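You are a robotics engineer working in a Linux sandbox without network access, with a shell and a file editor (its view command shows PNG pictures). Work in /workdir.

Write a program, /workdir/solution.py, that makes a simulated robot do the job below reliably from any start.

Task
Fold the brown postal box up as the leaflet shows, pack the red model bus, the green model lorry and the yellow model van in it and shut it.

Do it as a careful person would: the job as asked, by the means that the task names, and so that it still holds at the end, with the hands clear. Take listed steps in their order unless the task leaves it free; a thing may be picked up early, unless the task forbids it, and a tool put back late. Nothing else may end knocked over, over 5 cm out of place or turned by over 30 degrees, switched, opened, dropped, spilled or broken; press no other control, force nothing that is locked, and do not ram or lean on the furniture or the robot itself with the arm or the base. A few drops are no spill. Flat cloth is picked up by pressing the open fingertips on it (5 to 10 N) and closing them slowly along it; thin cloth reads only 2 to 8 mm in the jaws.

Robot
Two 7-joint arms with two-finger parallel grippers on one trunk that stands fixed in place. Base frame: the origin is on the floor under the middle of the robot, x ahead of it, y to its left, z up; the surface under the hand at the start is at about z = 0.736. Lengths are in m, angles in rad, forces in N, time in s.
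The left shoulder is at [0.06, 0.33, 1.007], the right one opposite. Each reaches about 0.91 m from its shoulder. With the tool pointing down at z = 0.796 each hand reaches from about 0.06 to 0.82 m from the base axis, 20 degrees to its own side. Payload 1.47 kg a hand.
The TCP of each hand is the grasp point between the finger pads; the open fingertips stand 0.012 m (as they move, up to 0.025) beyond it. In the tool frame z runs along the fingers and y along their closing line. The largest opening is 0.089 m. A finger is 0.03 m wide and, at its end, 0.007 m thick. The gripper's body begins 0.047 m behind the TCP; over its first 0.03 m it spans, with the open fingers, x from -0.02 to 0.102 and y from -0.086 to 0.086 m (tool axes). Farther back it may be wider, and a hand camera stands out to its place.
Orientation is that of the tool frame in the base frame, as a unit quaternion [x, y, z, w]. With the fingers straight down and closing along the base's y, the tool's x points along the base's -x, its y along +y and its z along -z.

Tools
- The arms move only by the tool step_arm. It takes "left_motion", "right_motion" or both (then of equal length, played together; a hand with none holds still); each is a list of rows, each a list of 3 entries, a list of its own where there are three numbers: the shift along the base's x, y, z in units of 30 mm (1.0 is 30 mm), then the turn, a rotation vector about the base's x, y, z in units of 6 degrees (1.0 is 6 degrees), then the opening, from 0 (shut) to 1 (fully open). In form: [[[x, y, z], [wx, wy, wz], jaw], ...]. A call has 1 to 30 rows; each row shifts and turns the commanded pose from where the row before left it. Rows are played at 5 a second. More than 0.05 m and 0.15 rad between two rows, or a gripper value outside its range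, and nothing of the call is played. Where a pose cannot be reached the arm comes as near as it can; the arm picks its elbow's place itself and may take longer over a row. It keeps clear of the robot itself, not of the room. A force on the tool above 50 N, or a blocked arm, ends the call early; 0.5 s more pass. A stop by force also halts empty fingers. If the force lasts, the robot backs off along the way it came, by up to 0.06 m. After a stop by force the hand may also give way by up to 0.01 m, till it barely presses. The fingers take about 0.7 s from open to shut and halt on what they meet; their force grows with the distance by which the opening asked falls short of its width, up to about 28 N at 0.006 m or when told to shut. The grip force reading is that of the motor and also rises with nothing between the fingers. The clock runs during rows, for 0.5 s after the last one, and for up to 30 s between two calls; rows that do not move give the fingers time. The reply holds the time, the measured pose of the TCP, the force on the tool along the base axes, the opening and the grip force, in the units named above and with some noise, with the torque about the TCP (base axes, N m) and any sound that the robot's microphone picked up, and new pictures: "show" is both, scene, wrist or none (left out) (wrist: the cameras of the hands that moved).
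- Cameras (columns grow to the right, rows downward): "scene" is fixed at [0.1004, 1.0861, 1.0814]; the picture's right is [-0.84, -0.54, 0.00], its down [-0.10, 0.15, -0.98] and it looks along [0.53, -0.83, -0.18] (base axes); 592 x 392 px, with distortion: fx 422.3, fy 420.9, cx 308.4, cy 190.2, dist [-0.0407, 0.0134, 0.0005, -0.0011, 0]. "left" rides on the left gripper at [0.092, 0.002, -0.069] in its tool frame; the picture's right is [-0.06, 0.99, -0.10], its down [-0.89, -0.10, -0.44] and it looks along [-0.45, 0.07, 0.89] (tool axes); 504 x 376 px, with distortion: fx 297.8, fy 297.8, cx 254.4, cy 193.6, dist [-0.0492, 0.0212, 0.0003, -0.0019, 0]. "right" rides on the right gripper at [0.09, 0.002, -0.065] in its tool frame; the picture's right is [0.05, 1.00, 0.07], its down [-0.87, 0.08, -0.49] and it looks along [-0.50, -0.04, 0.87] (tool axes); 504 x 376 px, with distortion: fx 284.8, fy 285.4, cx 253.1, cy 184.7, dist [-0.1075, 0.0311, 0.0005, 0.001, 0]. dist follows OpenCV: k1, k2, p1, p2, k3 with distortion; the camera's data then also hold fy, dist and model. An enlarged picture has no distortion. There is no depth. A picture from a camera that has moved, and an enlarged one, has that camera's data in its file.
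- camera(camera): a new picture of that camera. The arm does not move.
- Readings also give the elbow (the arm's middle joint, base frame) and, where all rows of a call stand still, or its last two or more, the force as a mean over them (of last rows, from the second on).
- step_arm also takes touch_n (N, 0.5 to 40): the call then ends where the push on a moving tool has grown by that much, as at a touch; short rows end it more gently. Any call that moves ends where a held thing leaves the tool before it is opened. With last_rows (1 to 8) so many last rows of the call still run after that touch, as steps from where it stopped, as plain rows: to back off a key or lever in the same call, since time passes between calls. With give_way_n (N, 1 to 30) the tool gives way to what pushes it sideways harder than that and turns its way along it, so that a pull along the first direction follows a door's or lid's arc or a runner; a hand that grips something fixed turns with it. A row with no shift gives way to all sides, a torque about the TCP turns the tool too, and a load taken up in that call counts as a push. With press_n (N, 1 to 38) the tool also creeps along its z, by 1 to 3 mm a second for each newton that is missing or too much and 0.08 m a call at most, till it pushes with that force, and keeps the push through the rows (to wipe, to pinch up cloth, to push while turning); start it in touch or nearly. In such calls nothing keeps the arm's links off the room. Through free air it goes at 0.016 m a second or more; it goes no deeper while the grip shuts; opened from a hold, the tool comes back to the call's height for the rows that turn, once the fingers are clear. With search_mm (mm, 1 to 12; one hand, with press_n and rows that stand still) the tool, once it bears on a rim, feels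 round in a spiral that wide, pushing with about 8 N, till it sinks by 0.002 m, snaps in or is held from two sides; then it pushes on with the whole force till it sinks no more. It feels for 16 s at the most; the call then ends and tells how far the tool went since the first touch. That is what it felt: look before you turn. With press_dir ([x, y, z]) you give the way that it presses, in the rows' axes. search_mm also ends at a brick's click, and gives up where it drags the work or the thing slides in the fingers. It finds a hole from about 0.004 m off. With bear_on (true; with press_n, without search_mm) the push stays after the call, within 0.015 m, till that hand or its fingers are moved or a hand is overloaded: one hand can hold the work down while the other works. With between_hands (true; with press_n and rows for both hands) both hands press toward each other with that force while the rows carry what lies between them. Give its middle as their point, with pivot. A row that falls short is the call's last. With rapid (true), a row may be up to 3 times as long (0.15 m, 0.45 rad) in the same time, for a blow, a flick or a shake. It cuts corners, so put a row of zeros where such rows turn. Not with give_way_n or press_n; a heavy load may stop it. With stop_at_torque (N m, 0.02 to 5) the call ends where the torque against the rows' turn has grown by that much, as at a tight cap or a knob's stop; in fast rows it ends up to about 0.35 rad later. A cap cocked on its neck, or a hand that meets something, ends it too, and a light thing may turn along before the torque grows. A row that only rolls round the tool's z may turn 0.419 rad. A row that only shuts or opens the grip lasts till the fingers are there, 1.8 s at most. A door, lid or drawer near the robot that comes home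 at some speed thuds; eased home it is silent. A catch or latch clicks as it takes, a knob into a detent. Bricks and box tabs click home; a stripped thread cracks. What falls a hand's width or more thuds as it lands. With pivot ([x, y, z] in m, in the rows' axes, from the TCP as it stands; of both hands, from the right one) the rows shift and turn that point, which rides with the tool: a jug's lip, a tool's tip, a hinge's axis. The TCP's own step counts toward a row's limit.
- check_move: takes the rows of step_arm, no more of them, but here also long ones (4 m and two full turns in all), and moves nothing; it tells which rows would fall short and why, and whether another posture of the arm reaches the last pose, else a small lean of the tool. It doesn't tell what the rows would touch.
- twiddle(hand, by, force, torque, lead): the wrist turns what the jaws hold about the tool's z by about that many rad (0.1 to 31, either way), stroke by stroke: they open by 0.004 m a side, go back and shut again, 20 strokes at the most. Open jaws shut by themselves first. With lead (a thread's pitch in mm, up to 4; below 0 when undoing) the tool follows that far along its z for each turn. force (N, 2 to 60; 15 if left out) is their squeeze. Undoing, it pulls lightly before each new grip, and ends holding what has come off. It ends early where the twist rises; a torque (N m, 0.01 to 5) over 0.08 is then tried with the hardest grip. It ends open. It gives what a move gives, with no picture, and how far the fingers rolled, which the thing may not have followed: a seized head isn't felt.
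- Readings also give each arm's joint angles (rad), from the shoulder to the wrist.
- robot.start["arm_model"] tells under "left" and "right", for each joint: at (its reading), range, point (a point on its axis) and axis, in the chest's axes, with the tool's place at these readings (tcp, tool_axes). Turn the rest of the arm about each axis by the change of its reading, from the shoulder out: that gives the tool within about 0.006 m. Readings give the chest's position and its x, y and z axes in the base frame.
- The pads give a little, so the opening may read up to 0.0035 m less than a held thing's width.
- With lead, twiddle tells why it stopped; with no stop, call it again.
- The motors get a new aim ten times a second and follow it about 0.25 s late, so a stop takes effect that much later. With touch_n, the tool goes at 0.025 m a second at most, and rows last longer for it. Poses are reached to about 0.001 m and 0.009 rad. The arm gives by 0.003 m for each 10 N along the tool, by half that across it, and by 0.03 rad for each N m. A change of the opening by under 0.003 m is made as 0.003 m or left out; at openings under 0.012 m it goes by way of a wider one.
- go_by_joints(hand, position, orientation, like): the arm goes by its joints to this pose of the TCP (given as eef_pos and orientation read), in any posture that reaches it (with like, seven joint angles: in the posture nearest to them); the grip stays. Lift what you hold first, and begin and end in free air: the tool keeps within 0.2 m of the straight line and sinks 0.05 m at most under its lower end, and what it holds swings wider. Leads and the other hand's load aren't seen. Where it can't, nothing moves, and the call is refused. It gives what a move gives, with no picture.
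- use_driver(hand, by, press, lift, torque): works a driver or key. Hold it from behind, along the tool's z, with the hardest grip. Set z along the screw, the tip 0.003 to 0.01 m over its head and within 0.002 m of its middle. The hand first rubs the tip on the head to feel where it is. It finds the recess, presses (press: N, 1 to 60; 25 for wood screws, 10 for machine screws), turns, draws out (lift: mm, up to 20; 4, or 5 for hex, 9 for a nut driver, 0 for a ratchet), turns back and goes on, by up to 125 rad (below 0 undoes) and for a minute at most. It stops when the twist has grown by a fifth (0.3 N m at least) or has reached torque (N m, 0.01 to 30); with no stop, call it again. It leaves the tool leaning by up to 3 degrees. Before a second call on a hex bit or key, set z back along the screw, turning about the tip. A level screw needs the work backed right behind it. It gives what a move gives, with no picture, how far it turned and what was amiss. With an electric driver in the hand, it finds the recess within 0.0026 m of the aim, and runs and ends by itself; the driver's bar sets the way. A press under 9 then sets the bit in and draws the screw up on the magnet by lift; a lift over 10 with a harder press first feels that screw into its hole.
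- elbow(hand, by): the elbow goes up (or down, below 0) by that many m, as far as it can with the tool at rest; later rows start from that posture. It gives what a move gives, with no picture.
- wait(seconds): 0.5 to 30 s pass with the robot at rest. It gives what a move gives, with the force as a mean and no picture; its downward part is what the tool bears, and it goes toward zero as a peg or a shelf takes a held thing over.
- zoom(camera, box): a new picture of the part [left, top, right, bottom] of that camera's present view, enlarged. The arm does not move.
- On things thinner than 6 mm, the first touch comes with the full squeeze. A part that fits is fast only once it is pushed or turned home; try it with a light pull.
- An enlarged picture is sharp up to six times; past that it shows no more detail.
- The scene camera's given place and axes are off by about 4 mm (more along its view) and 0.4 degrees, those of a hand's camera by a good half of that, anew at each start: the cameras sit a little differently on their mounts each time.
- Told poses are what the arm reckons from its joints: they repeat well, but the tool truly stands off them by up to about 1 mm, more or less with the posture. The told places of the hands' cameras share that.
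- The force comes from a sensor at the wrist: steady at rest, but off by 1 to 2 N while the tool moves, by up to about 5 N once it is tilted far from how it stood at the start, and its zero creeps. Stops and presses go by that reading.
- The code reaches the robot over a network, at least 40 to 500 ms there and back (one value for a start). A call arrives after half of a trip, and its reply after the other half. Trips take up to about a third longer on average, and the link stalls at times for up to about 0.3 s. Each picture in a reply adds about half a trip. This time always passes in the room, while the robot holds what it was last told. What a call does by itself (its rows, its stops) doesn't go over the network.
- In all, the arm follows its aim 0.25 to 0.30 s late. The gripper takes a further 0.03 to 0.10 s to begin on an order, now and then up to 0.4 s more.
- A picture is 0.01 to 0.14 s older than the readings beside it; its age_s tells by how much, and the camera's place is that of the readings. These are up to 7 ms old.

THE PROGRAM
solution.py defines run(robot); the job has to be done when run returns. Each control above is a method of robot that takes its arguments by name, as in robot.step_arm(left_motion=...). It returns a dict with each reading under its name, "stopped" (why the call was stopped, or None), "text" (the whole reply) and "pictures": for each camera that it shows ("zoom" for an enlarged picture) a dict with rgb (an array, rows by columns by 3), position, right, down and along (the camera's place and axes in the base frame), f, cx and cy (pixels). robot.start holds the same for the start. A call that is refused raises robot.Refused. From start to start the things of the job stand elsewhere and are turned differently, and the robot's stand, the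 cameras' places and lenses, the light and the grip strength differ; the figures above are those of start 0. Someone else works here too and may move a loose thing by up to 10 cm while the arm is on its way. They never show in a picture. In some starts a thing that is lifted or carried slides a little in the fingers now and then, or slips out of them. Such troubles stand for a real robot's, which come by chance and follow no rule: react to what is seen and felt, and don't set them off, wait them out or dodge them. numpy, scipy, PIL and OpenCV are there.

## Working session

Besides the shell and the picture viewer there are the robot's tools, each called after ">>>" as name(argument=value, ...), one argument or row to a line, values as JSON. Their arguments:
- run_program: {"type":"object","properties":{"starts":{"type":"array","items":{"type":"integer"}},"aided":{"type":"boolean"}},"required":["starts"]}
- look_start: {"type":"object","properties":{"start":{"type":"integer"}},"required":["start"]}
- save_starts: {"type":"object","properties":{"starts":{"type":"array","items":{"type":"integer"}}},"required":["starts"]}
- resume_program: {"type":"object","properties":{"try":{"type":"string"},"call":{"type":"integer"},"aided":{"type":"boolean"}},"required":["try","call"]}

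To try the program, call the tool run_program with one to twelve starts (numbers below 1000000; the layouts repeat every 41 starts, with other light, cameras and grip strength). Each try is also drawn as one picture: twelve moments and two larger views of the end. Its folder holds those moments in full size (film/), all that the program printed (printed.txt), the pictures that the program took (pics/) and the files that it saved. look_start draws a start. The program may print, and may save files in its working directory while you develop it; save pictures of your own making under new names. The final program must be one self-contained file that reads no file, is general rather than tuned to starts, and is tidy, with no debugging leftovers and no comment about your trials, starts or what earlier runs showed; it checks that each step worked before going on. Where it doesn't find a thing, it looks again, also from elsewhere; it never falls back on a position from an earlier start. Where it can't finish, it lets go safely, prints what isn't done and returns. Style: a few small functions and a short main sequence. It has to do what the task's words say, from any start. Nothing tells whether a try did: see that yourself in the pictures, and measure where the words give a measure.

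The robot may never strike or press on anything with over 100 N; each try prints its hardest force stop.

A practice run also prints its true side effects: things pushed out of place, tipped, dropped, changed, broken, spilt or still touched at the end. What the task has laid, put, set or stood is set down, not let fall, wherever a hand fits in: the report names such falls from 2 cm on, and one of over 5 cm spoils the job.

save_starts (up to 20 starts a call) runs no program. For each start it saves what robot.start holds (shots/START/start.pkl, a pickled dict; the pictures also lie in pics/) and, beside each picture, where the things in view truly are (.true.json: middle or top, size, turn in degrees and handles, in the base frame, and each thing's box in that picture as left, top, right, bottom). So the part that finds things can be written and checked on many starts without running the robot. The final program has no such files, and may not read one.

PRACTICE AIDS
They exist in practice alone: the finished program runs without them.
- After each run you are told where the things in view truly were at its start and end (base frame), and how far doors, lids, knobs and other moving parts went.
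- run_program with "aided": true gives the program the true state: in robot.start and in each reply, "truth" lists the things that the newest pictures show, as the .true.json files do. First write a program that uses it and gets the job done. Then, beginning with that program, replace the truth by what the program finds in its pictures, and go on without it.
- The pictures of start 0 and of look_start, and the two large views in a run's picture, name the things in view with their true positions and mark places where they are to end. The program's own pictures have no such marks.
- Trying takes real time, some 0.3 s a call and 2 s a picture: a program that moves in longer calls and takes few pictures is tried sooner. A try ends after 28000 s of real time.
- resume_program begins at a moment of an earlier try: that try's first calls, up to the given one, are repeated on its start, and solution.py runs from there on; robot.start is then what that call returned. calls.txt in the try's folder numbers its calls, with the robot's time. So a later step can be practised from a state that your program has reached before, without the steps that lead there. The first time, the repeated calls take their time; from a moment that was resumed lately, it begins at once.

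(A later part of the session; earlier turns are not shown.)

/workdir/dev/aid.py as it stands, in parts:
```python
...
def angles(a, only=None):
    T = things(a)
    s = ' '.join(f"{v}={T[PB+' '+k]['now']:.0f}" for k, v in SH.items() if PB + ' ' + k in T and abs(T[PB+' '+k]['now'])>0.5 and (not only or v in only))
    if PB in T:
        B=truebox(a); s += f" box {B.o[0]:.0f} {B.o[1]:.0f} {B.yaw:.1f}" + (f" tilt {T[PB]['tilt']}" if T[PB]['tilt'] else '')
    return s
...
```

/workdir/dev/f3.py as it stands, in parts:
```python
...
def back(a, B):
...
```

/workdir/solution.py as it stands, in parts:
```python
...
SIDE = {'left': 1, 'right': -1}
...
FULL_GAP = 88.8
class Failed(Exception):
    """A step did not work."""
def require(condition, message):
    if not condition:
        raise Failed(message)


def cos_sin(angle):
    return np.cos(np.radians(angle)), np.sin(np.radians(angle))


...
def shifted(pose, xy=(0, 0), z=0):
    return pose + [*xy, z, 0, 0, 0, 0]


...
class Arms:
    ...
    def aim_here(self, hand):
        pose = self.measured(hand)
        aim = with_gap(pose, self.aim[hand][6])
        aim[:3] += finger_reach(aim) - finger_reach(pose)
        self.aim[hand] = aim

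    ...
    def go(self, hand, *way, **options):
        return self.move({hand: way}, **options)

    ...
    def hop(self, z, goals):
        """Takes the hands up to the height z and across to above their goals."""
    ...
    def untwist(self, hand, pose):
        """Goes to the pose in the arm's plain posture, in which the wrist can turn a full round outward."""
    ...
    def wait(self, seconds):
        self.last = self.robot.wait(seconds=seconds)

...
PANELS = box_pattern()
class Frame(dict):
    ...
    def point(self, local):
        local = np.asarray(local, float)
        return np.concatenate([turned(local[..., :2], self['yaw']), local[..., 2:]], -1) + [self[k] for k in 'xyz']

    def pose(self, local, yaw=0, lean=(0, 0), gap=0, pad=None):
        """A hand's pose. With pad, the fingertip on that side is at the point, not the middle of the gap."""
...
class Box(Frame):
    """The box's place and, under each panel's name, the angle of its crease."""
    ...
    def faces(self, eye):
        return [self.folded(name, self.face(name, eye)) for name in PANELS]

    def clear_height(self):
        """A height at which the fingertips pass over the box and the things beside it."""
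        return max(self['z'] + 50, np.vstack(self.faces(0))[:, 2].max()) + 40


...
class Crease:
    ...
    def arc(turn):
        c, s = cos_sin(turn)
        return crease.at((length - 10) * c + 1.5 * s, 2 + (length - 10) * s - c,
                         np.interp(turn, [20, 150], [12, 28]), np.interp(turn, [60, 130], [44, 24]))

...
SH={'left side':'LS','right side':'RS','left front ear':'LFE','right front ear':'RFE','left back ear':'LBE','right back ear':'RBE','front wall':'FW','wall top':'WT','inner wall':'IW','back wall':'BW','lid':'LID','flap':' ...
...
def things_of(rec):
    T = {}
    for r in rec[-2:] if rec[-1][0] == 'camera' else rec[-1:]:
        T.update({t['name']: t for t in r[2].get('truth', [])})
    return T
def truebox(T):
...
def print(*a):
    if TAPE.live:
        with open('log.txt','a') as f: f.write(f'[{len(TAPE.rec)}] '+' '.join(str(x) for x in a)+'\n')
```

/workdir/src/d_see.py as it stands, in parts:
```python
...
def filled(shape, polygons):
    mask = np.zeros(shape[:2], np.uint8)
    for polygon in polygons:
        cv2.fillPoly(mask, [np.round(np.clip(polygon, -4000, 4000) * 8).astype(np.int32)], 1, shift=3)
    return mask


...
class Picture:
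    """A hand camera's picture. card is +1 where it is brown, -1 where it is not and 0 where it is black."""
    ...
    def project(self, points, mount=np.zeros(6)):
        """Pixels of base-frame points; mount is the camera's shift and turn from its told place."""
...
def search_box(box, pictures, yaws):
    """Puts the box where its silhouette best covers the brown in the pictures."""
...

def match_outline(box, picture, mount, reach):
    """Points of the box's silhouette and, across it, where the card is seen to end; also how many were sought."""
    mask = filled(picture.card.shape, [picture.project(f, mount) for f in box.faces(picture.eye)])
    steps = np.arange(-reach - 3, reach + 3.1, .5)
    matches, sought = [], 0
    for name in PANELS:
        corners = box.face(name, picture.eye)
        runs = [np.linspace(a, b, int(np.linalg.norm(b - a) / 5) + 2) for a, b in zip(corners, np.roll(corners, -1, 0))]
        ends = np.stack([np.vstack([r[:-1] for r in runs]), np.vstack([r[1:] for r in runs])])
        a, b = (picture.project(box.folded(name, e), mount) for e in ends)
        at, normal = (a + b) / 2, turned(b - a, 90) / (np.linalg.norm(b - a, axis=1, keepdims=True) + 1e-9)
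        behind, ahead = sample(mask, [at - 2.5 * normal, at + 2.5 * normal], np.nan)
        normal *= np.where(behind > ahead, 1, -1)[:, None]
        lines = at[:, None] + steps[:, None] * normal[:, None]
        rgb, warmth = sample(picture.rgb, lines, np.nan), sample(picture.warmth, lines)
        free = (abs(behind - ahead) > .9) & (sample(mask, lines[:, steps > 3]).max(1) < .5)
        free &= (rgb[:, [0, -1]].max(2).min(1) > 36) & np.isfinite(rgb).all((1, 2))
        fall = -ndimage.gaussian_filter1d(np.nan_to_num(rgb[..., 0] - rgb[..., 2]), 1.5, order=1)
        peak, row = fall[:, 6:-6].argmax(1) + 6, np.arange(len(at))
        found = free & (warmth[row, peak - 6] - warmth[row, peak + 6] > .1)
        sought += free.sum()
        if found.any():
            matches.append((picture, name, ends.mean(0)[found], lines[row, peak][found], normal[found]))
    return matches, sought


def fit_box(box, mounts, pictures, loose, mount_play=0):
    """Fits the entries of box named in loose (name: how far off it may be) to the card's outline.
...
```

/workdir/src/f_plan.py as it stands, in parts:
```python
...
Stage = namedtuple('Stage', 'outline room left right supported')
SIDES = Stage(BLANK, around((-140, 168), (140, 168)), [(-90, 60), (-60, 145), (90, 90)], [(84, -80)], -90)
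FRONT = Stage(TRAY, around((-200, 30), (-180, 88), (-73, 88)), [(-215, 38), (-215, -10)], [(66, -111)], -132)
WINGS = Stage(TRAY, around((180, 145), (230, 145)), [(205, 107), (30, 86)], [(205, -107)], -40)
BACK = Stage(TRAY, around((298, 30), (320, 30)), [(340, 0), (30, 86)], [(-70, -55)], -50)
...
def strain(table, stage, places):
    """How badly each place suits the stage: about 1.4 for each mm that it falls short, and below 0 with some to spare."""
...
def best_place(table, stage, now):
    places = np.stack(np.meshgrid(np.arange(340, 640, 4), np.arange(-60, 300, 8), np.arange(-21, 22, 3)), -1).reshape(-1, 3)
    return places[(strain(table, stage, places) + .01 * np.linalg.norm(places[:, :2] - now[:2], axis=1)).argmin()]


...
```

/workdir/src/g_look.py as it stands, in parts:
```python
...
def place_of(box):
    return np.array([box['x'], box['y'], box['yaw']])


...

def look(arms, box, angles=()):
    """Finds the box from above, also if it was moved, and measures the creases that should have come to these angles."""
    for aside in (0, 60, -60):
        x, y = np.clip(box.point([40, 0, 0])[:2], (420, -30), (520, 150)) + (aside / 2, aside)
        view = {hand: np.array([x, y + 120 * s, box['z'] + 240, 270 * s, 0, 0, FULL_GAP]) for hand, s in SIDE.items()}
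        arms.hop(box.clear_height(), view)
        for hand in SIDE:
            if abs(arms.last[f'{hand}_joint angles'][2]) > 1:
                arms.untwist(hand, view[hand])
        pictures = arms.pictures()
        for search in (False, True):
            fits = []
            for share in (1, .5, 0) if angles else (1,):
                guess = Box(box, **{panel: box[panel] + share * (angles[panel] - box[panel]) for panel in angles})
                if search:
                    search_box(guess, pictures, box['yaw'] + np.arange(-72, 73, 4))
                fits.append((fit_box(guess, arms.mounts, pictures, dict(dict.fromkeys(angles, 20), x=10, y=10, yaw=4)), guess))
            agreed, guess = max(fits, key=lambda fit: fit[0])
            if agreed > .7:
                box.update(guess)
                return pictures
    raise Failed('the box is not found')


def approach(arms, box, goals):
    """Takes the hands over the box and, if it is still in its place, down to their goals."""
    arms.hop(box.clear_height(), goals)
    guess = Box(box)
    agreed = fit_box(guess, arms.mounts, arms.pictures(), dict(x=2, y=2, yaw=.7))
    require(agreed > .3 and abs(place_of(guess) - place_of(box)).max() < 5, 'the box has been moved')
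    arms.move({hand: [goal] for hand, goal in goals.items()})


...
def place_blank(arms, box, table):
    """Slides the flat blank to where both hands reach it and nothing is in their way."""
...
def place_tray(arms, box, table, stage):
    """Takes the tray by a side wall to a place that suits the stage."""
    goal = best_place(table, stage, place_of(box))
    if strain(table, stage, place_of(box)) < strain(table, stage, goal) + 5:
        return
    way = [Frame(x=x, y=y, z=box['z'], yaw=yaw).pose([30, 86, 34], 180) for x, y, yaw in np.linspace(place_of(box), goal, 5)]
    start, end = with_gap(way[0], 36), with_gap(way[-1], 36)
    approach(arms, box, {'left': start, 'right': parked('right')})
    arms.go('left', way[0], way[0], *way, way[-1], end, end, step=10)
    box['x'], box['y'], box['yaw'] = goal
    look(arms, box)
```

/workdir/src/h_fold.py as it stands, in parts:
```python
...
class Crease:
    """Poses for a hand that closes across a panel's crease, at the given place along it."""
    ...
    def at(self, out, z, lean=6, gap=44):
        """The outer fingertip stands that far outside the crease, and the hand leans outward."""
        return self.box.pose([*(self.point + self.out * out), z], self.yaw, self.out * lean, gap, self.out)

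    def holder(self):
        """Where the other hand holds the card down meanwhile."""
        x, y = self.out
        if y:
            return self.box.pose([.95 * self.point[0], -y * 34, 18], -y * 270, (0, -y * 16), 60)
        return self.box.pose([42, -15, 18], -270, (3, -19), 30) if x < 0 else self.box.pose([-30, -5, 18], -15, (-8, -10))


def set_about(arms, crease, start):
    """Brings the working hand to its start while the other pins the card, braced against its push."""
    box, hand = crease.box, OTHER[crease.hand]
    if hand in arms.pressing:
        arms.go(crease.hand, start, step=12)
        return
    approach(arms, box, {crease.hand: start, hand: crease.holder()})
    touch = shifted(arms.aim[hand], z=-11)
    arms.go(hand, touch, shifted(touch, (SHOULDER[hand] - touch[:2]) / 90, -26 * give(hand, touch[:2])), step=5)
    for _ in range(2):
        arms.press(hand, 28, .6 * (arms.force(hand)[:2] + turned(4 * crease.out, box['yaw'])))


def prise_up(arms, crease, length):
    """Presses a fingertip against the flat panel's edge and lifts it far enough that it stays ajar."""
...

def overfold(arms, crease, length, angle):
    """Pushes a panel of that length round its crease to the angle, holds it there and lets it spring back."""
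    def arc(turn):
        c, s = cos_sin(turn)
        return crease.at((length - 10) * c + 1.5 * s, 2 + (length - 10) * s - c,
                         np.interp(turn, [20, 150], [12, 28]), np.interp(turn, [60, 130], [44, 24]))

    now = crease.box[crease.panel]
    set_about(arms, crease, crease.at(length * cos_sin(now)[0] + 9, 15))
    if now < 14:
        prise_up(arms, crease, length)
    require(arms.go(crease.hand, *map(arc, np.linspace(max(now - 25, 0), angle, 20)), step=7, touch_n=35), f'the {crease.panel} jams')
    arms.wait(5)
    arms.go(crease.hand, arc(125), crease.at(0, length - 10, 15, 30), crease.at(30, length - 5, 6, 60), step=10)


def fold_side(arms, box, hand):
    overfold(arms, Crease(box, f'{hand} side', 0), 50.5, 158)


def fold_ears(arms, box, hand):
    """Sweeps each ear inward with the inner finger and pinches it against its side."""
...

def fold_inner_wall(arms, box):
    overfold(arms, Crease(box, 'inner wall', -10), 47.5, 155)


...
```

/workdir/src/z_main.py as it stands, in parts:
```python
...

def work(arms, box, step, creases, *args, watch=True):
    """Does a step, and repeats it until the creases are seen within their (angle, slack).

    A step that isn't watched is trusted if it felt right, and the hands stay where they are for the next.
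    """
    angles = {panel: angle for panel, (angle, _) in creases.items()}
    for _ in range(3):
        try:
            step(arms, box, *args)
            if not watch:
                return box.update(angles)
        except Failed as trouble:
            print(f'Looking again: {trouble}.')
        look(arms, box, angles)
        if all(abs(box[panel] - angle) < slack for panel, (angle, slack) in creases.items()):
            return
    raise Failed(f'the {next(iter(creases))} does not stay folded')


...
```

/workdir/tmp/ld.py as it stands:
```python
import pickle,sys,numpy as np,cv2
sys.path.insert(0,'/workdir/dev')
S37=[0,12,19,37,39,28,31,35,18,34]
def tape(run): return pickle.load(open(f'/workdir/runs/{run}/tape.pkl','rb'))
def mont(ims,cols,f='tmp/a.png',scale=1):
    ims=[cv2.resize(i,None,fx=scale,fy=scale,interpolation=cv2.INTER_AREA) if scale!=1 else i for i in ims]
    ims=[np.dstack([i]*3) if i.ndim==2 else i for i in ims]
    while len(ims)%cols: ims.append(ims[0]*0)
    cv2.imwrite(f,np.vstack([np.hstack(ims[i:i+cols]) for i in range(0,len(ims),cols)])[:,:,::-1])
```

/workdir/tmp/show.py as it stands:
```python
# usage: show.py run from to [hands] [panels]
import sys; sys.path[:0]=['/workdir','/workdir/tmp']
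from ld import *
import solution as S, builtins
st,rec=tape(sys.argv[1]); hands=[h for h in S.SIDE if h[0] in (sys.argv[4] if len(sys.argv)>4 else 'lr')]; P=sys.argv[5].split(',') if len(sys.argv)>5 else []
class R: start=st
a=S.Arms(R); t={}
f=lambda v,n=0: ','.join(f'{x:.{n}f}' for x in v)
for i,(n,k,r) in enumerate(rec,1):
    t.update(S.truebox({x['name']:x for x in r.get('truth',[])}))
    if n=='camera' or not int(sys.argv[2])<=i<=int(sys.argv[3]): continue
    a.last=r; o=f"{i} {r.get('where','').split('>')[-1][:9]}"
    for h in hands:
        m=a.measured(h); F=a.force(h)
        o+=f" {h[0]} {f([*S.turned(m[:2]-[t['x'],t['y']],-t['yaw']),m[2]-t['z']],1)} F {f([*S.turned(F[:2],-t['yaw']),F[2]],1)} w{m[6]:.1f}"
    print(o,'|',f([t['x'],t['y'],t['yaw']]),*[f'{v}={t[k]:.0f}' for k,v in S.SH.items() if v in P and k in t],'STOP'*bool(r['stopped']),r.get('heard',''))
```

```bash
cd /workdir && grep -n "def ear" -A28 dev/f1.py | head -60; ls runs/041_start39; grep -n "def fold_ear" -A22 runs/041_start39/solution.py 2>/dev/null
```

```text
58:def ear(a, B, h, e, g):
59-    s = SIDE[h]
60-    def corner(t, r=42):
61-        c, n = cs(t)
62-        return B.pose([e * (68.2 + r * c + 16), s * (86.5 - r * n + 8 * max(c, 0)), 9], s * 180, (0, 0), 62, (0, -s))
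63-    hop(a, B, 75, **{h: B.pose([e * 120, s * 142, 9], s * 180, (0, 0), 62, (0, -s))})
64-    shut = B.pose([e * 46, s * 88, 9], s * 180, (0, 0), g, (0, s))
65-    a.go(h, *[corner(t) for t in (0, 30, 60, 90, 110, 130)], shut, shut, step=9); rep(a, B, 'pinch', h)
66-    a.go(h, B.pose([e * 90, s * 112, 9], s * 180, (0, 0), 88, (0, s)), step=12); rep(a, B, 'open', h)
67-
68-def front(a, B):
69-    h = 'left'
70-    c = Crease(B, (-129.5, -10), (-1, 0), 270, 47.5)
71-    hop(a, B, left=c.at(57, 15), right=B.pose([35, -20, 18], -180, (18, 0), 40))
72-    pin(a, B, 'right', 30, (-5, 0))
73-    fold_flat(a, B, h, c, 160, 3, 14)
74-    retrue(a, B)
75-    c = Crease(B, (-71.5, 10), (-1, 0), 270)
76-    a.go(h, c.at(78, 25, 0, 50), c.at(57.5, 25, 0, 0), c.at(57.5, 25, 0, 0), step=8); rep(a, B, f'grip', h)
77-    def car(t):
78-        l = t / 5
79-        return c.at(57 * cs(t)[0] - 23 * cs(l)[1], 2 + 23 * cs(l)[0] + 56 * cs(t)[1], -l, 0)
80-    a.go(h, *[car(t) for t in range(8, 89, 8)], step=9); rep(a, B, f'carry', h)
81-    a.go(h, c.at(10, 80, -10, 50), c.at(50, 70, 10, 80), c.at(50, 36, 20, 80), step=12); rep(a, B, f'open', h)
82-
83-def run(robot):
84-    a = Arms(robot); B = truebox(a)
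85-    for h, t in (('left', 156), ('right', 162)):
86-        lift_side(a, B, h, t)
calls.txt
film
film.png
log.txt
marks.pkl
pics
printed.txt
solution.py
tape.pkl
632:def fold_ears(arms, box, hand):
633-    """Sweeps each ear inward and pinches it against its side."""
634-    s = SIDE[hand]
635-    for end, name in ((-1, 'front'), (1, 'back')):
636-        def finger(x, y, gap, pad):
637-            return box.pose([end * x, s * y, 9], s * 180, gap=gap, pad=(0, s * pad))
638-
639-        if end < 0:
640-            approach(arms, box, {hand: finger(120, 138, 14, -1), OTHER[hand]: box.pose([0, -s * 38, 18], -s * 270, (0, -s * 16), 60)})
641-            pin(arms, box, OTHER[hand], 22, (0, 0))
642-        else:
643-            arms.hop(box['z'] + 75, {hand: finger(120, 138, 14, -1)})
644-            arms.go(hand, finger(120, 138, 14, -1))
645-        sweep = [finger(84.2 + 42 * c, 86.5 - 42 * n + 8 * max(c, 0), min(62, 104 - 72 * c), -1) for c, n in map(cos_sin, (0, 30, 60, 90, 110, 130))]
646-        arms.go(hand, *sweep, *[finger(46, 88, 17, 1)] * 2, step=9)
647-        arms.go(hand, finger(90, 112, 88, 1), step=12)
648-        box[f'{hand} {name} ear'] = 85
649-
650-
651-def raise_inner_wall(arms, box):
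652-    crease = Crease(box, 'inner wall', -10, 270)
653-    approach(arms, box, {'left': crease.at(57, 15), 'right': box.pose([35, -20, 18], -215, (16.4, -11.5), 40)})
654-    pin(arms, box, 'right', 30, (-5, 0))
```

```bash
cd /workdir && python3 tmp/show.py 042_start12 178 192 lr FW,WT,IW | cut -c1-200; echo; python3 tmp/show.py 042_start35 181 215 lr FW,WT,IW,LS,RS | cut -c1-200; cat runs/041_start39/log.txt | cut -c1-150 | head -40
```

```text
178 approach l -164.8,-11.1,17.1 F -0.6,0.4,-0.7 w43.6 r 41.2,-15.5,18.5 F -0.7,-0.0,0.1 w29.7 | 524,131,-0 FW=0 WT=-1 IW=1  
179 set_about l -165.7,-8.4,17.3 F -0.3,-0.1,-0.3 w43.6 r 41.4,-11.2,8.7 F 0.9,4.6,19.4 w30.4 | 524,128,-1 FW=0 WT=-1 IW=1  
180 set_about l -165.8,-8.5,17.4 F -0.4,0.1,-0.3 w43.6 r 42.8,-10.8,7.7 F 0.2,-1.6,26.6 w31.9 | 524,128,-1 FW=0 WT=-1 IW=1  
181 set_about l -165.8,-8.5,17.4 F -0.2,-0.1,-0.2 w43.6 r 42.7,-10.8,7.8 F 3.5,1.6,26.5 w31.2 | 524,128,-1 FW=0 WT=-1 IW=1  
182 prise_up l -154.3,-9.0,0.4 F -16.4,-0.7,7.7 w46.9 r 42.9,-10.7,7.7 F 2.7,0.4,27.6 w31.2 | 524,128,-1 FW=0 WT=-1 IW=0  
183 prise_up l -155.8,-8.1,8.6 F -2.4,0.4,-0.3 w44.0 r 42.5,-11.0,7.8 F 3.3,0.7,27.4 w31.7 | 525,128,-1 FW=3 WT=2 IW=2 STOP 
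184 prise_up l -132.9,-8.7,38.6 F -5.4,0.2,1.7 w44.4 r 42.6,-10.9,7.8 F 3.8,0.8,27.5 w31.2 | 525,128,-1 FW=5 WT=16 IW=36  
185 prise_up l -160.3,-10.2,7.0 F -0.3,0.2,0.0 w43.6 r 42.5,-11.0,7.7 F 3.4,0.5,27.7 w31.2 | 525,128,-1 FW=-0 WT=3 IW=15  
186 overfold l -91.0,-8.5,26.6 F -16.8,5.2,15.4 w26.0 r 42.4,-10.6,7.8 F 4.2,1.0,26.7 w31.2 | 525,128,-1 FW=44 WT=8 IW=18  
187 overfold l -91.8,-9.0,26.0 F -15.4,3.4,12.1 w26.0 r 42.0,-10.9,7.8 F 4.3,0.5,26.9 w31.2 | 526,128,-1 FW=43 WT=8 IW=19  
188 overfold l -129.8,-8.2,45.3 F -0.9,0.1,0.1 w60.5 r 42.1,-10.9,7.7 F 3.6,-0.1,27.8 w31.2 | 526,128,-1 FW=23 WT=4 IW=16  
189 look l -127.5,-6.4,45.6 F -0.8,0.3,-0.1 w60.5 r 32.7,-15.0,9.3 F 0.0,-0.1,1.1 w29.9 | 524,126,-1 FW=24 WT=5 IW=16 STOP 
190 look l -127.9,-6.9,45.5 F -0.4,0.2,-0.2 w60.5 r 43.7,-8.5,37.0 F -0.4,-0.2,-0.1 w29.7 | 524,126,-1 FW=24 WT=5 IW=16  
191 look l -10.4,125.0,239.5 F -0.0,0.2,-0.1 w88.4 r -4.5,-114.7,239.4 F -0.5,-0.2,-0.1 w88.9 | 527,127,-1 FW=22 WT=4 IW=16  

181 approach l -164.4,-9.5,17.7 F 0.2,0.1,0.0 w44.4 r 41.0,-12.0,17.6 F -0.0,0.5,0.0 w30.0 | 441,72,-0 LS=87 RS=81 FW=0 WT=0 IW=1  
182 set_about l -164.0,-6.3,17.7 F 0.3,0.0,0.0 w44.4 r 43.5,-4.8,7.2 F 2.0,2.5,17.5 w31.2 | 440,67,-1 LS=87 RS=91 FW=0 WT=0 IW=1  
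183 set_about l -164.1,-6.3,17.8 F 0.4,0.2,0.1 w44.4 r 43.8,-4.7,7.0 F -0.7,-3.0,28.4 w32.1 | 440,67,-1 LS=87 RS=91 FW=0 WT=0 IW=1  
184 set_about l -164.1,-6.3,17.8 F 0.1,0.0,0.1 w44.4 r 43.2,-4.8,7.1 F 3.1,1.4,26.3 w31.5 | 440,67,-1 LS=87 RS=90 FW=0 WT=0 IW=1  
185 prise_up l -155.2,-5.1,1.9 F -17.2,-0.4,9.5 w47.1 r 43.1,-4.9,7.1 F 2.6,0.3,27.3 w32.1 | 440,67,-1 LS=87 RS=90 FW=0 WT=0 IW=1  
186 prise_up l -138.5,-4.5,39.5 F -11.3,2.4,7.9 w45.9 r 42.2,-4.8,7.3 F 3.9,0.7,26.6 w32.1 | 443,67,-2 LS=87 RS=89 FW=-0 WT=16 IW=35  
187 prise_up l -162.9,-6.1,6.0 F 0.0,0.0,0.0 w43.5 r 41.9,-4.8,7.4 F 3.8,1.2,27.6 w30.9 | 443,67,-2 LS=87 RS=89 FW=0 WT=2 IW=13  
188 overfold l -89.6,-5.0,24.8 F -2.6,-0.4,2.5 w23.7 r 41.9,-4.8,7.4 F 3.9,1.1,27.4 w30.9 | 443,67,-2 LS=87 RS=89 FW=-0 WT=19 IW=136  
189 overfold l -89.3,-4.9,24.7 F -2.6,-0.6,2.0 w23.7 r 42.1,-4.8,7.4 F 3.9,1.2,27.3 w30.9 | 442,67,-2 LS=87 RS=89 FW=-0 WT=18 IW=138  
190 overfold l -132.6,-5.7,45.4 F 0.4,0.3,-0.1 w60.0 r 42.0,-4.9,7.4 F 3.4,0.7,27.9 w30.9 | 442,67,-2 LS=87 RS=89 FW=0 WT=8 IW=80  
191 look l -132.3,-5.9,45.3 F 0.2,0.2,-0.2 w60.0 r 41.1,-4.9,15.6 F -0.0,0.6,0.2 w28.8 | 443,67,-2 LS=87 RS=89 FW=0 WT=8 IW=80 STOP 
192 look l -132.4,-5.9,45.3 F 0.1,0.1,-0.1 w60.0 r 41.9,-5.3,22.9 F -0.2,0.5,0.0 w28.8 | 443,67,-2 LS=87 RS=89 FW=0 WT=8 IW=80  
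193 look l 33.6,128.9,240.3 F -0.0,0.1,0.0 w88.8 r 40.1,-111.0,240.3 F -0.0,0.4,0.2 w88.8 | 443,67,-2 LS=87 RS=89 FW=0 WT=8 IW=80  
196 approach l -129.4,9.4,94.3 F 0.0,0.0,0.0 w60.3 r 41.4,-14.8,94.9 F -0.4,0.5,0.4 w30.3 | 443,67,-2 LS=87 RS=89 FW=0 WT=8 IW=80  
199 approach l -129.5,8.8,25.3 F 0.0,0.0,-0.2 w60.3 r 42.0,-15.8,18.3 F 0.1,0.7,0.3 w30.3 | 443,67,-2 LS=87 RS=89 FW=0 WT=8 IW=80  
200 set_about l -129.2,10.1,24.5 F 0.0,-0.1,0.0 w60.3 r 43.7,-12.9,7.4 F 1.7,1.4,20.7 w30.3 | 442,66,-2 LS=87 RS=89 FW=0 WT=8 IW=80  
201 set_about l -129.5,10.7,24.4 F -0.0,0.1,-0.1 w60.3 r 44.5,-13.2,8.6 F -0.9,0.7,1.8 w30.0 | 443,65,-2 LS=87 RS=89 FW=0 WT=8 IW=80 STOP 
202 set_about l -129.9,10.2,24.5 F 0.0,0.0,0.0 w60.3 r 45.9,-12.8,7.0 F 1.0,-1.2,29.7 w31.5 | 443,65,-2 LS=87 RS=89 FW=0 WT=8 IW=80  
203 set_about l -129.9,10.2,24.5 F -0.1,-0.0,0.0 w60.3 r 45.7,-12.9,7.1 F 3.3,0.6,27.8 w31.2 | 443,65,-2 LS=87 RS=89 FW=0 WT=8 IW=80  
204 carry_up l -129.9,10.0,24.3 F -2.9,-0.4,3.6 w2.7 r 45.5,-13.0,7.2 F 3.1,0.6,27.9 w31.2 | 443,65,-2 LS=87 RS=89 FW=-0 WT=6 IW=84  
205 carry_up l -100.9,10.0,55.7 F -23.9,1.5,3.4 w13.2 r 36.7,-11.9,-7.0 F 13.4,2.2,26.8 w33.6 | 461,63,-4 LS=87 RS=87 FW=2 WT=20 IW=98  
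206 raise_fro l -71.3,11.6,77.9 F 0.2,0.1,-0.1 w33.6 r 40.0,-11.6,7.1 F 7.2,-0.8,25.6 w30.3 | 452,63,-4 LS=87 RS=87 FW=1 WT=7 IW=80 STOP 
207 raise_fro l -92.7,11.1,77.1 F 0.1,0.5,-0.1 w80.1 r 40.3,-11.4,7.0 F 7.7,-0.4,26.5 w30.9 | 452,63,-4 LS=87 RS=87 FW=1 WT=7 IW=80  
208 set_about l -99.0,38.0,49.8 F 0.0,-0.3,-0.2 w80.1 r 40.3,-11.4,7.0 F 7.3,-0.5,27.1 w30.9 | 452,63,-4 LS=87 RS=87 FW=1 WT=7 IW=80  
209 lock_inne l -67.5,39.2,26.7 F -0.0,0.1,-0.5 w35.7 r 40.3,-11.5,6.9 F 6.2,-1.6,28.6 w30.9 | 452,63,-3 LS=87 RS=87 FW=1 WT=8 IW=80  
210 lock_inne l -77.8,38.9,15.9 F -0.1,0.2,0.0 w12.0 r 40.5,-11.5,6.9 F 6.7,-1.3,27.9 w30.9 | 452,63,-3 LS=87 RS=87 FW=1 WT=8 IW=80  
211 lock_inne l -67.7,39.4,15.8 F -0.1,-0.0,-0.1 w12.0 r 36.6,-12.4,8.9 F -0.9,0.7,1.6 w30.3 | 442,63,-4 LS=86 RS=87 FW=1 WT=8 IW=80 STOP 
212 lock_inne l -68.0,39.2,15.8 F -0.1,0.1,-0.1 w12.0 r 50.5,-11.1,36.4 F -0.3,0.6,0.2 w30.3 | 442,63,-4 LS=86 RS=87 FW=1 WT=8 IW=80  
213 lock_inne l -68.0,39.1,15.8 F 0.0,0.0,-0.1 w12.0 r -63.6,-53.3,84.9 F -0.1,0.8,0.2 w0.0 | 442,63,-4 LS=86 RS=87 FW=1 WT=8 IW=80  
214 lock_inne l -68.0,39.1,15.8 F -0.1,-0.0,-0.1 w12.0 r -64.2,-52.1,57.9 F 0.2,0.7,0.2 w0.0 | 442,63,-4 LS=86 RS=87 FW=1 WT=8 IW=80  
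215 lock_inne l -68.0,39.2,15.8 F 0.0,-0.1,-0.1 w12.0 r -63.4,-52.5,28.3 F 0.2,0.7,0.4 w0.0 | 442,63,-4 LS=86 RS=87 FW=1 WT=8 IW=80  
[18] survey 1.00 dz 0.8 edge 286 at [501. -37. -52.]
[18] goal [432  20  -6] strain 123.0 -3.0
[18]   slide [-134.  164.] 0
[29] look 0.96x2 at 370,139,-54 e 0.9,-0.3,-0.1
[29]   slide [ -1. -10.] 48
[38] look 0.97x2 at 353,100,-17 e -0.1,-0.2,-0.2
[38]   slide [ 81. -69.] 11
[47] look 1.00x2 at 441,16,-8 e -1.1,-0.2,-0.1
[47]   slide [-8.  6.] 2
[56] look 0.99x1 at 434,20,-6 e -0.6,-0.3,0.1
[74] look 0.99x3 at 434,19,-6 e -0.6,-0.5,0.1 LS 86/88 LFE -22/-21 LBE -22/-21
[93] look 0.97x3 at 435,20,-6 e -0.9,-0.5,-0.1 RS 84/88 RFE -20/-22 RBE -20/-22
[111] look 0.98x3 at 435,19,-6 e -0.9,0.0,-0.1 LFE 79/83 LBE 79/83
[129] look 0.98x3 at 435,19,-6 e -0.7,0.1,-0.1 RFE 85/83 RBE 79/83
[157]    ! lock_inner_wall heard: click, click
[162] look 0.92x1 at 434,18,-6 e -0.8,0.7,-0.4
[162] goal [340 -60   0] strain 1.0 -6.0
[170] look 0.92x1 at 340,-60,-0 e -0.4,0.4,-0.1
[189] look 0.90x3 at 341,-60,-0 e -0.4,0.6,-0.3 LW 93/97
[208] look 0.91x3 at 341,-60,-0 e -0.5,0.7,-0.1 RW 93/97
[208] goal [356  60   0] strain 40.0 -6.0
[216] look 0.93x1 at 357,59,0 e -0.9,0.6,-0.4
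[236]    ! look>look stops so far: 1, the hardest at 53 N
[236]    ! look>look stopped in row 22 (right hand): the force on the tool passed its limit at 53 N (the readings are from after the stop) (hand on th
[236] LOOK FAILED stopped in row 22 (right hand): the force on the tool passed its limit at 53 N (the readings are from after the stop) (hand on the o
[236] look 0.00x0 at 356,60,1 e 0.0,0.0,0.0 BW 35/nan LID 1/1 FL 56/56
[236] end 499.4 {'RS': 89, 'LFE': 90, 'RFE': 90, 'RBE': 84, 'FW': 89, 'WT': 86, 'IW': 93, 'LID': 1, 'FL': 56, 'LW': 97, 'RW': 97, 'x': 356, 'y': 60, '
```

```bash
cd /workdir
grep -n "def fold_flap\|def raise_lid\|def fold_back\|def raise_back" -A14 runs/041_start39/solution.py | head -40
cat > tmp/t6.py <<'E'
# replays recorded looks with the current fitting code
import sys,time,glob; sys.path[:0]=['/workdir','/workdir/tmp']
from ld import *
import solution as H
exec(''.join(open(f).read() for f in sorted(glob.glob('/workdir/src/*.py'))))
for run in sys.argv[1:]:
    st,rec=tape(run); marks,_=pickle.load(open(f'/workdir/runs/{run}/marks.pkl','rb')); print('==',run)
    for kind,b,p,mounts,i in marks:
        if kind!='look' or not (p or b['left side']): continue
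        j=next((k for k in range(i,min(i+9,len(rec))) if rec[k][0]=='camera'),None)
        if j is None: continue
        pics=[Picture(h,rec[j+n][2]['pictures'][h]) for n,h in enumerate(SIDE)]
        t=H.truebox(H.things_of(rec[:j+2])); t0=time.time()
        g=Box(b); q=measure(g,mounts,pics,p[0] if p else {})
        if q<.7: g=Box(b,**(p[0] if p else {})); search_box(g,pics,b['yaw']+np.arange(-72,73,4)); q=-measure(g,mounts,pics,p[0] if p else {})
        print(j+2,f"{q:.2f} {time.time()-t0:.1f}s e {g['x']-t['x']:.1f},{g['y']-t['y']:.1f},{g['yaw']-t['yaw']:.1f}",*[f"{H.SH[k]} {g[k]:.0f}/{t[k]:.0f}" for k in H.SH if k in t and abs(g[k]-t[k])>5])
E
python3 - <<'E'
import re
p='/workdir/src/d_see.py'; s=open(p).read()
s=s.replace('''def match_outline(box, picture, mount, reach):
    """Points of the box's silhouette and, across it, where the card is seen to end; also how many were sought."""
    mask = filled(picture.card.shape, [picture.project(f, mount) for f in box.faces(picture.eye)])
''','''def silhouette(box, picture, mount):
    return filled(picture.card.shape, [picture.project(f, mount) for f in box.faces(picture.eye)])


def match_outline(box, picture, mount, reach):
    """Points of the box's silhouette and, across it, where the card is seen to end; also how many were sought."""
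    mask = silhouette(box, picture, mount)
''')
s=s.rstrip('\n')+'''


def measure(box, mounts, pictures, angles):
    """Fits the box's place and its folded creases; those in angles should have come there, but may be anywhere."""
    def likeness(panel, angle):
        guess = Box(box, **{panel: angle})
        return sum((silhouette(guess, p, mounts[p.hand]) * p.card).sum() for p in pictures) - 4 * abs(angle - angles[panel])

    box.update(angles)
    for _ in range(2):
        for panel in [*angles] * 2:
            box[panel] = max(angles[panel] + np.arange(-110, 31, 10), key=lambda angle: likeness(panel, angle))
        agreed = fit_box(box, mounts, pictures, dict({panel: 10 for panel in PANELS if box[panel]}, x=10, y=10, yaw=4))
    return agreed


'''
open(p,'w').write(s)
E
python3 tmp/t6.py 042_start35 042_start12 041_start39
```

```text
711:def raise_back_wall(arms, box):
712-    """Grips the flap and lifts the lid by it until the back wall stands upright."""
713-    flap, crease = Crease(box, 'flap', 0, 270), Crease(box, 'back wall', 0, 270)
714-    arms.go('left', flap.at(32, 20, 6, 60), *[flap.at(0, 24, 0, 0)] * 2, step=8)
715-    require(arms.measured('left')[6] > 1, 'the flap is not gripped')
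716-
717-    def carried(turn):
718-        (c, s), (lean_c, lean_s) = cos_sin(turn), cos_sin(turn / 3)
719-        return crease.at(184.2 * c - 22.5 * lean_s, 1.5 + 22.5 * lean_c + 184.2 * s, -turn / 3, 0)
720-
721-    arms.go('left', *map(carried, range(5, 91, 5)), step=20)
722-    arms.wait(4)
723-    arms.go('left', crease.at(20, 210, -10, 60), crease.at(40, 240, 0, 60), step=12)
724-    box['back wall'] = 35
725-
== 042_start35
90 0.98 1.7s e -0.8,0.3,0.2
109 0.94 2.0s e -0.8,0.6,0.0
129 0.95 1.7s e -0.6,0.3,0.1
149 0.97 1.8s e -1.1,0.3,0.1
169 0.94 1.8s e -1.2,0.2,0.1
177 0.94 1.2s e -1.0,0.6,0.4
195 0.96 1.5s e -0.4,-0.2,0.1
235 0.96 2.3s e 0.3,-0.2,0.0
248 0.92 2.4s e 0.2,0.2,-0.0 IW 91/80
261 0.93 2.5s e -0.4,0.4,0.1 IW 91/80
== 042_start12
46 0.98 1.7s e -1.2,-0.2,-0.1
65 0.98 2.1s e -1.1,-0.2,0.2
86 -0.95 3.5s e -1.1,1.0,-0.2
106 0.86 2.0s e 0.1,0.3,0.1
126 0.91 1.8s e -0.5,0.5,0.1 LBE 84/91
146 0.92 1.7s e -0.1,0.2,-0.1 LFE 82/73
166 0.96 1.8s e -0.3,0.2,0.0 LFE 82/73
174 0.98 1.1s e -1.1,0.3,0.2 LFE 81/73
193 0.72 1.5s e -0.1,-0.0,0.3 RFE 81/86 FW 0/22 IW 30/16
214 0.98 1.8s e -1.0,-0.1,0.0 WT 13/4 IW 4/16
233 0.98 2.0s e -1.0,0.4,0.1 WT 11/4 IW 4/16
== 041_start39Traceback (most recent call last):
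  File "/workdir/tmp/t6.py", line 14, in <module>
    g=Box(b); q=measure(g,mounts,pics,p[0] if p else {})
                ~~~~~~~^^^^^^^^^^^^^^^^^^^^^^^^^^^^^^^^^
  File "<string>", line 379, in measure
ValueError: dictionary update sequence element #0 has length 1; 2 is required
```

```bash
cd /workdir && python3 - <<'E'
def sub(p,a,b):
    s=open(p).read(); assert s.count(a)==1,(p,a,s.count(a)); open(p,'w').write(s.replace(a,b))
def cut(p,a,b,new):
    s=open(p).read(); i=s.index(a); j=s.index(b,i); open(p,'w').write(s[:i]+new+s[j:])
sub('src/d_see.py','angles[panel] + np.arange(-110, 31, 10)','range(-35, 130, 10)')
cut('src/g_look.py','def look(','def approach(','''def look(arms, box, angles={}):
    """Measures the box from above, and searches for it if it was moved."""
    for aside in (0, 60, -60):
        x, y = np.clip(box.point([40, 0, 0])[:2], (420, -30), (520, 150)) + (aside / 2, aside)
        view = {hand: np.array([x, y + 120 * s, box['z'] + 240, 270 * s, 0, 0, FULL_GAP]) for hand, s in SIDE.items()}
        arms.hop(box.clear_height(), view)
        for hand in SIDE:
            if abs(arms.last[f'{hand}_joint angles'][2]) > 1:
                arms.untwist(hand, view[hand])
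        pictures = arms.pictures()
        for search in (False, True):
            guess = Box(box, **angles)
            if search:
                search_box(guess, pictures, box['yaw'] + np.arange(-72, 73, 4))
            if measure(guess, arms.mounts, pictures, angles) > .7:
                return box.update(guess)
    raise Failed('the box is not found')


''')
sub('src/h_fold.py',"self.box.pose([42, -15, 18], -270, (3, -19), 30)","self.box.pose([33, -20, 18], -215, (16.4, -11.5), 40)")
sub('src/f_plan.py',"[(66, -111)]","[(112, -76)]")
sub('src/f_plan.py',"[(-90, 60), (-60, 145), (90, 90)], [(84, -80)]","[(-90, 60), (-130, 150), (90, 90)], [(92, -78)]")
cut('src/h_fold.py','def overfold(','def fold_side(','''def overfold(arms, crease, length, angle):
    """Pushes a panel of that length round its crease to the angle, holds it there and lets it spring back."""
    def arc(turn):
        # An end panel hangs on panels that aren't held, so the hand leans inward to keep those down.
        middle = 16 if crease.out[1] else -10
        lean, below = np.interp(turn, [30, 60, 95, 150], [12, middle, middle, 28]), np.interp(turn, [100, 140], [19, 10])
        (c, s), (down_c, down_s) = cos_sin(turn), cos_sin(max(turn, 90 - lean))
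        return crease.at(length * c - below * down_c + 1.5 * s, 2 + length * s - below * down_s - c, lean, np.interp(turn, [60, 130], [44, 24]))

    now = crease.box[crease.panel]
    set_about(arms, crease, crease.at(length * cos_sin(now)[0] + 9, 15))
    if now < 14:
        prise_up(arms, crease, length)
    require(arms.go(crease.hand, *map(arc, np.linspace(max(now - 10, 28), angle, 20)), step=7, touch_n=35), f'the {crease.panel} jams')
    arms.wait(5)
    arms.go(crease.hand, arc(125), crease.at(0, length - 10, 15, 30), crease.at(30, length - 5, 6, 60), step=10)


''')
cut('src/h_fold.py','def fold_ears(','def fold_inner_wall(','''def fold_ears(arms, box, hand):
    """Sweeps each ear inward by its lower tip, so that its side stays upright, and pinches it against that side."""
    def finger(end, x, y, gap, lean=0, pad=-1):
        return box.pose([end * x, s * y, 8.5], s * 180, (0, s * lean), gap, (0, s * pad))

    s = SIDE[hand]
    sweep = ((134, 100, 0, 10), (132, 78, 0, 10), (121, 56, 0, 10), (103, 45, 62), (84, 44, 62), (70, 47, 62), (57, 54, 62))
    set_about(arms, Crease(box, f'{hand} side', 0), shifted(finger(-1, 120, 138, 0, 10), z=65))
    for end in (-1, 1):
        arms.hop(box['z'] + 75, {hand: finger(end, 120, 138, 0, 10)})
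        arms.aim_here(hand)
        arms.go(hand, finger(end, 120, 138, 0, 10))
        arms.go(hand, *(finger(end, *pose) for pose in sweep), *[finger(end, 46, 88, 17, pad=1)] * 2, step=9)
        arms.go(hand, finger(end, 90, 112, 88, pad=1), step=12)


''')
sub('src/h_fold.py','''    if hand in arms.pressing:
        arms.go(crease.hand, start, step=12)
        return
''','')
cut('src/z_main.py','def work(','def run(','''def work(arms, box, step, creases, *args):
    """Does a step until the creases are seen within their (angle, slack)."""
    for attempt in range(4):
        if all(abs(box[panel] - angle) < slack for panel, (angle, slack) in creases.items()):
            return
        require(attempt < 3, f'the {next(iter(creases))} does not stay folded')
        try:
            step(arms, box, *args)
        except Failed as trouble:
            print(f'Looking again: {trouble}.')
        look(arms, box, {panel: angle for panel, (angle, _) in creases.items()})


def fold_box(arms, box, table):
    place_blank(arms, box, table)
    for hand in SIDE:
        work(arms, box, fold_side, {f'{hand} side': (87, 9), f'{hand} front ear': (-20, 60), f'{hand} back ear': (-20, 60)}, hand)
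    for hand in ('left', 'right', 'left'):
        work(arms, box, fold_ears, {f'{hand} front ear': (85, 12), f'{hand} back ear': (85, 15)}, hand)
    place_tray(arms, box, table, FRONT)
    work(arms, box, fold_inner_wall, {'inner wall': (85, 25), 'front wall': (0, 30)})
    work(arms, box, raise_front_wall, {'front wall': (41, 15), 'inner wall': (70, 30)})
    work(arms, box, lock_inner_wall, {'front wall': (90, 10), 'wall top': (88, 60), 'inner wall': (92, 60)})
    place_tray(arms, box, table, WINGS)
    for hand in SIDE:
        work(arms, box, fold_wing, {f'{hand} wing': (97, 12)}, hand)
    place_tray(arms, box, table, BACK)
    work(arms, box, fold_flap, {'flap': (75, 25)})
    work(arms, box, raise_back_wall, {'back wall': (35, 15), 'flap': (62, 25)})


''')
sub('src/g_look.py',"if strain(table, stage, place_of(box)) < strain(table, stage, goal) + 5:","if strain(table, stage, place_of(box)) < max(strain(table, stage, goal) + 5, 1):")
sub('src/f_plan.py',"+ .01 * np.linalg.norm(places[:, :2] - now[:2], axis=1)","+ .03 * np.linalg.norm(places[:, :2] - now[:2], axis=1)")
E
cat > tmp/ed.py <<'E'
def sub(p,a,b):
    p=f'/workdir/src/{p}.py' if '/' not in p else p
    s=open(p).read(); assert s.count(a)==1,(p,a,s.count(a)); open(p,'w').write(s.replace(a,b))
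def cut(p,a,b,new):
    p=f'/workdir/src/{p}.py' if '/' not in p else p
    s=open(p).read(); i=s.index(a); j=s.index(b,i) if b else len(s); open(p,'w').write(s[:i]+new+s[j:])
E
grep -n "def fold_lid_flap\|def fold_flap\|'flap'" -A3 runs/041_start39/solution.py | sed -n 5,22p | cut -c1-170; ./mk2 1 && echo OK
```

```text
--
704:    crease = Crease(box, 'flap', 0, 270)
705-    approach(arms, box, {'left': crease.at(51, 15), 'right': box.pose([-30, -5, 18], -15, (-8, -10))})
706-    pin(arms, box, 'right', 28, (4, 0))
707-    overfold(arms, 'left', crease, 42.3, 130, seconds=4)
708:    box['flap'] = 65
709-
710-
711-def raise_back_wall(arms, box):
--
713:    flap, crease = Crease(box, 'flap', 0, 270), Crease(box, 'back wall', 0, 270)
714-    arms.go('left', flap.at(32, 20, 6, 60), *[flap.at(0, 24, 0, 0)] * 2, step=8)
715-    require(arms.measured('left')[6] > 1, 'the flap is not gripped')
716-
--
748:    look(arms, box, 'back wall', 'lid', 'flap')
749-REPAIR=1
750-RESUME=None
OK
```

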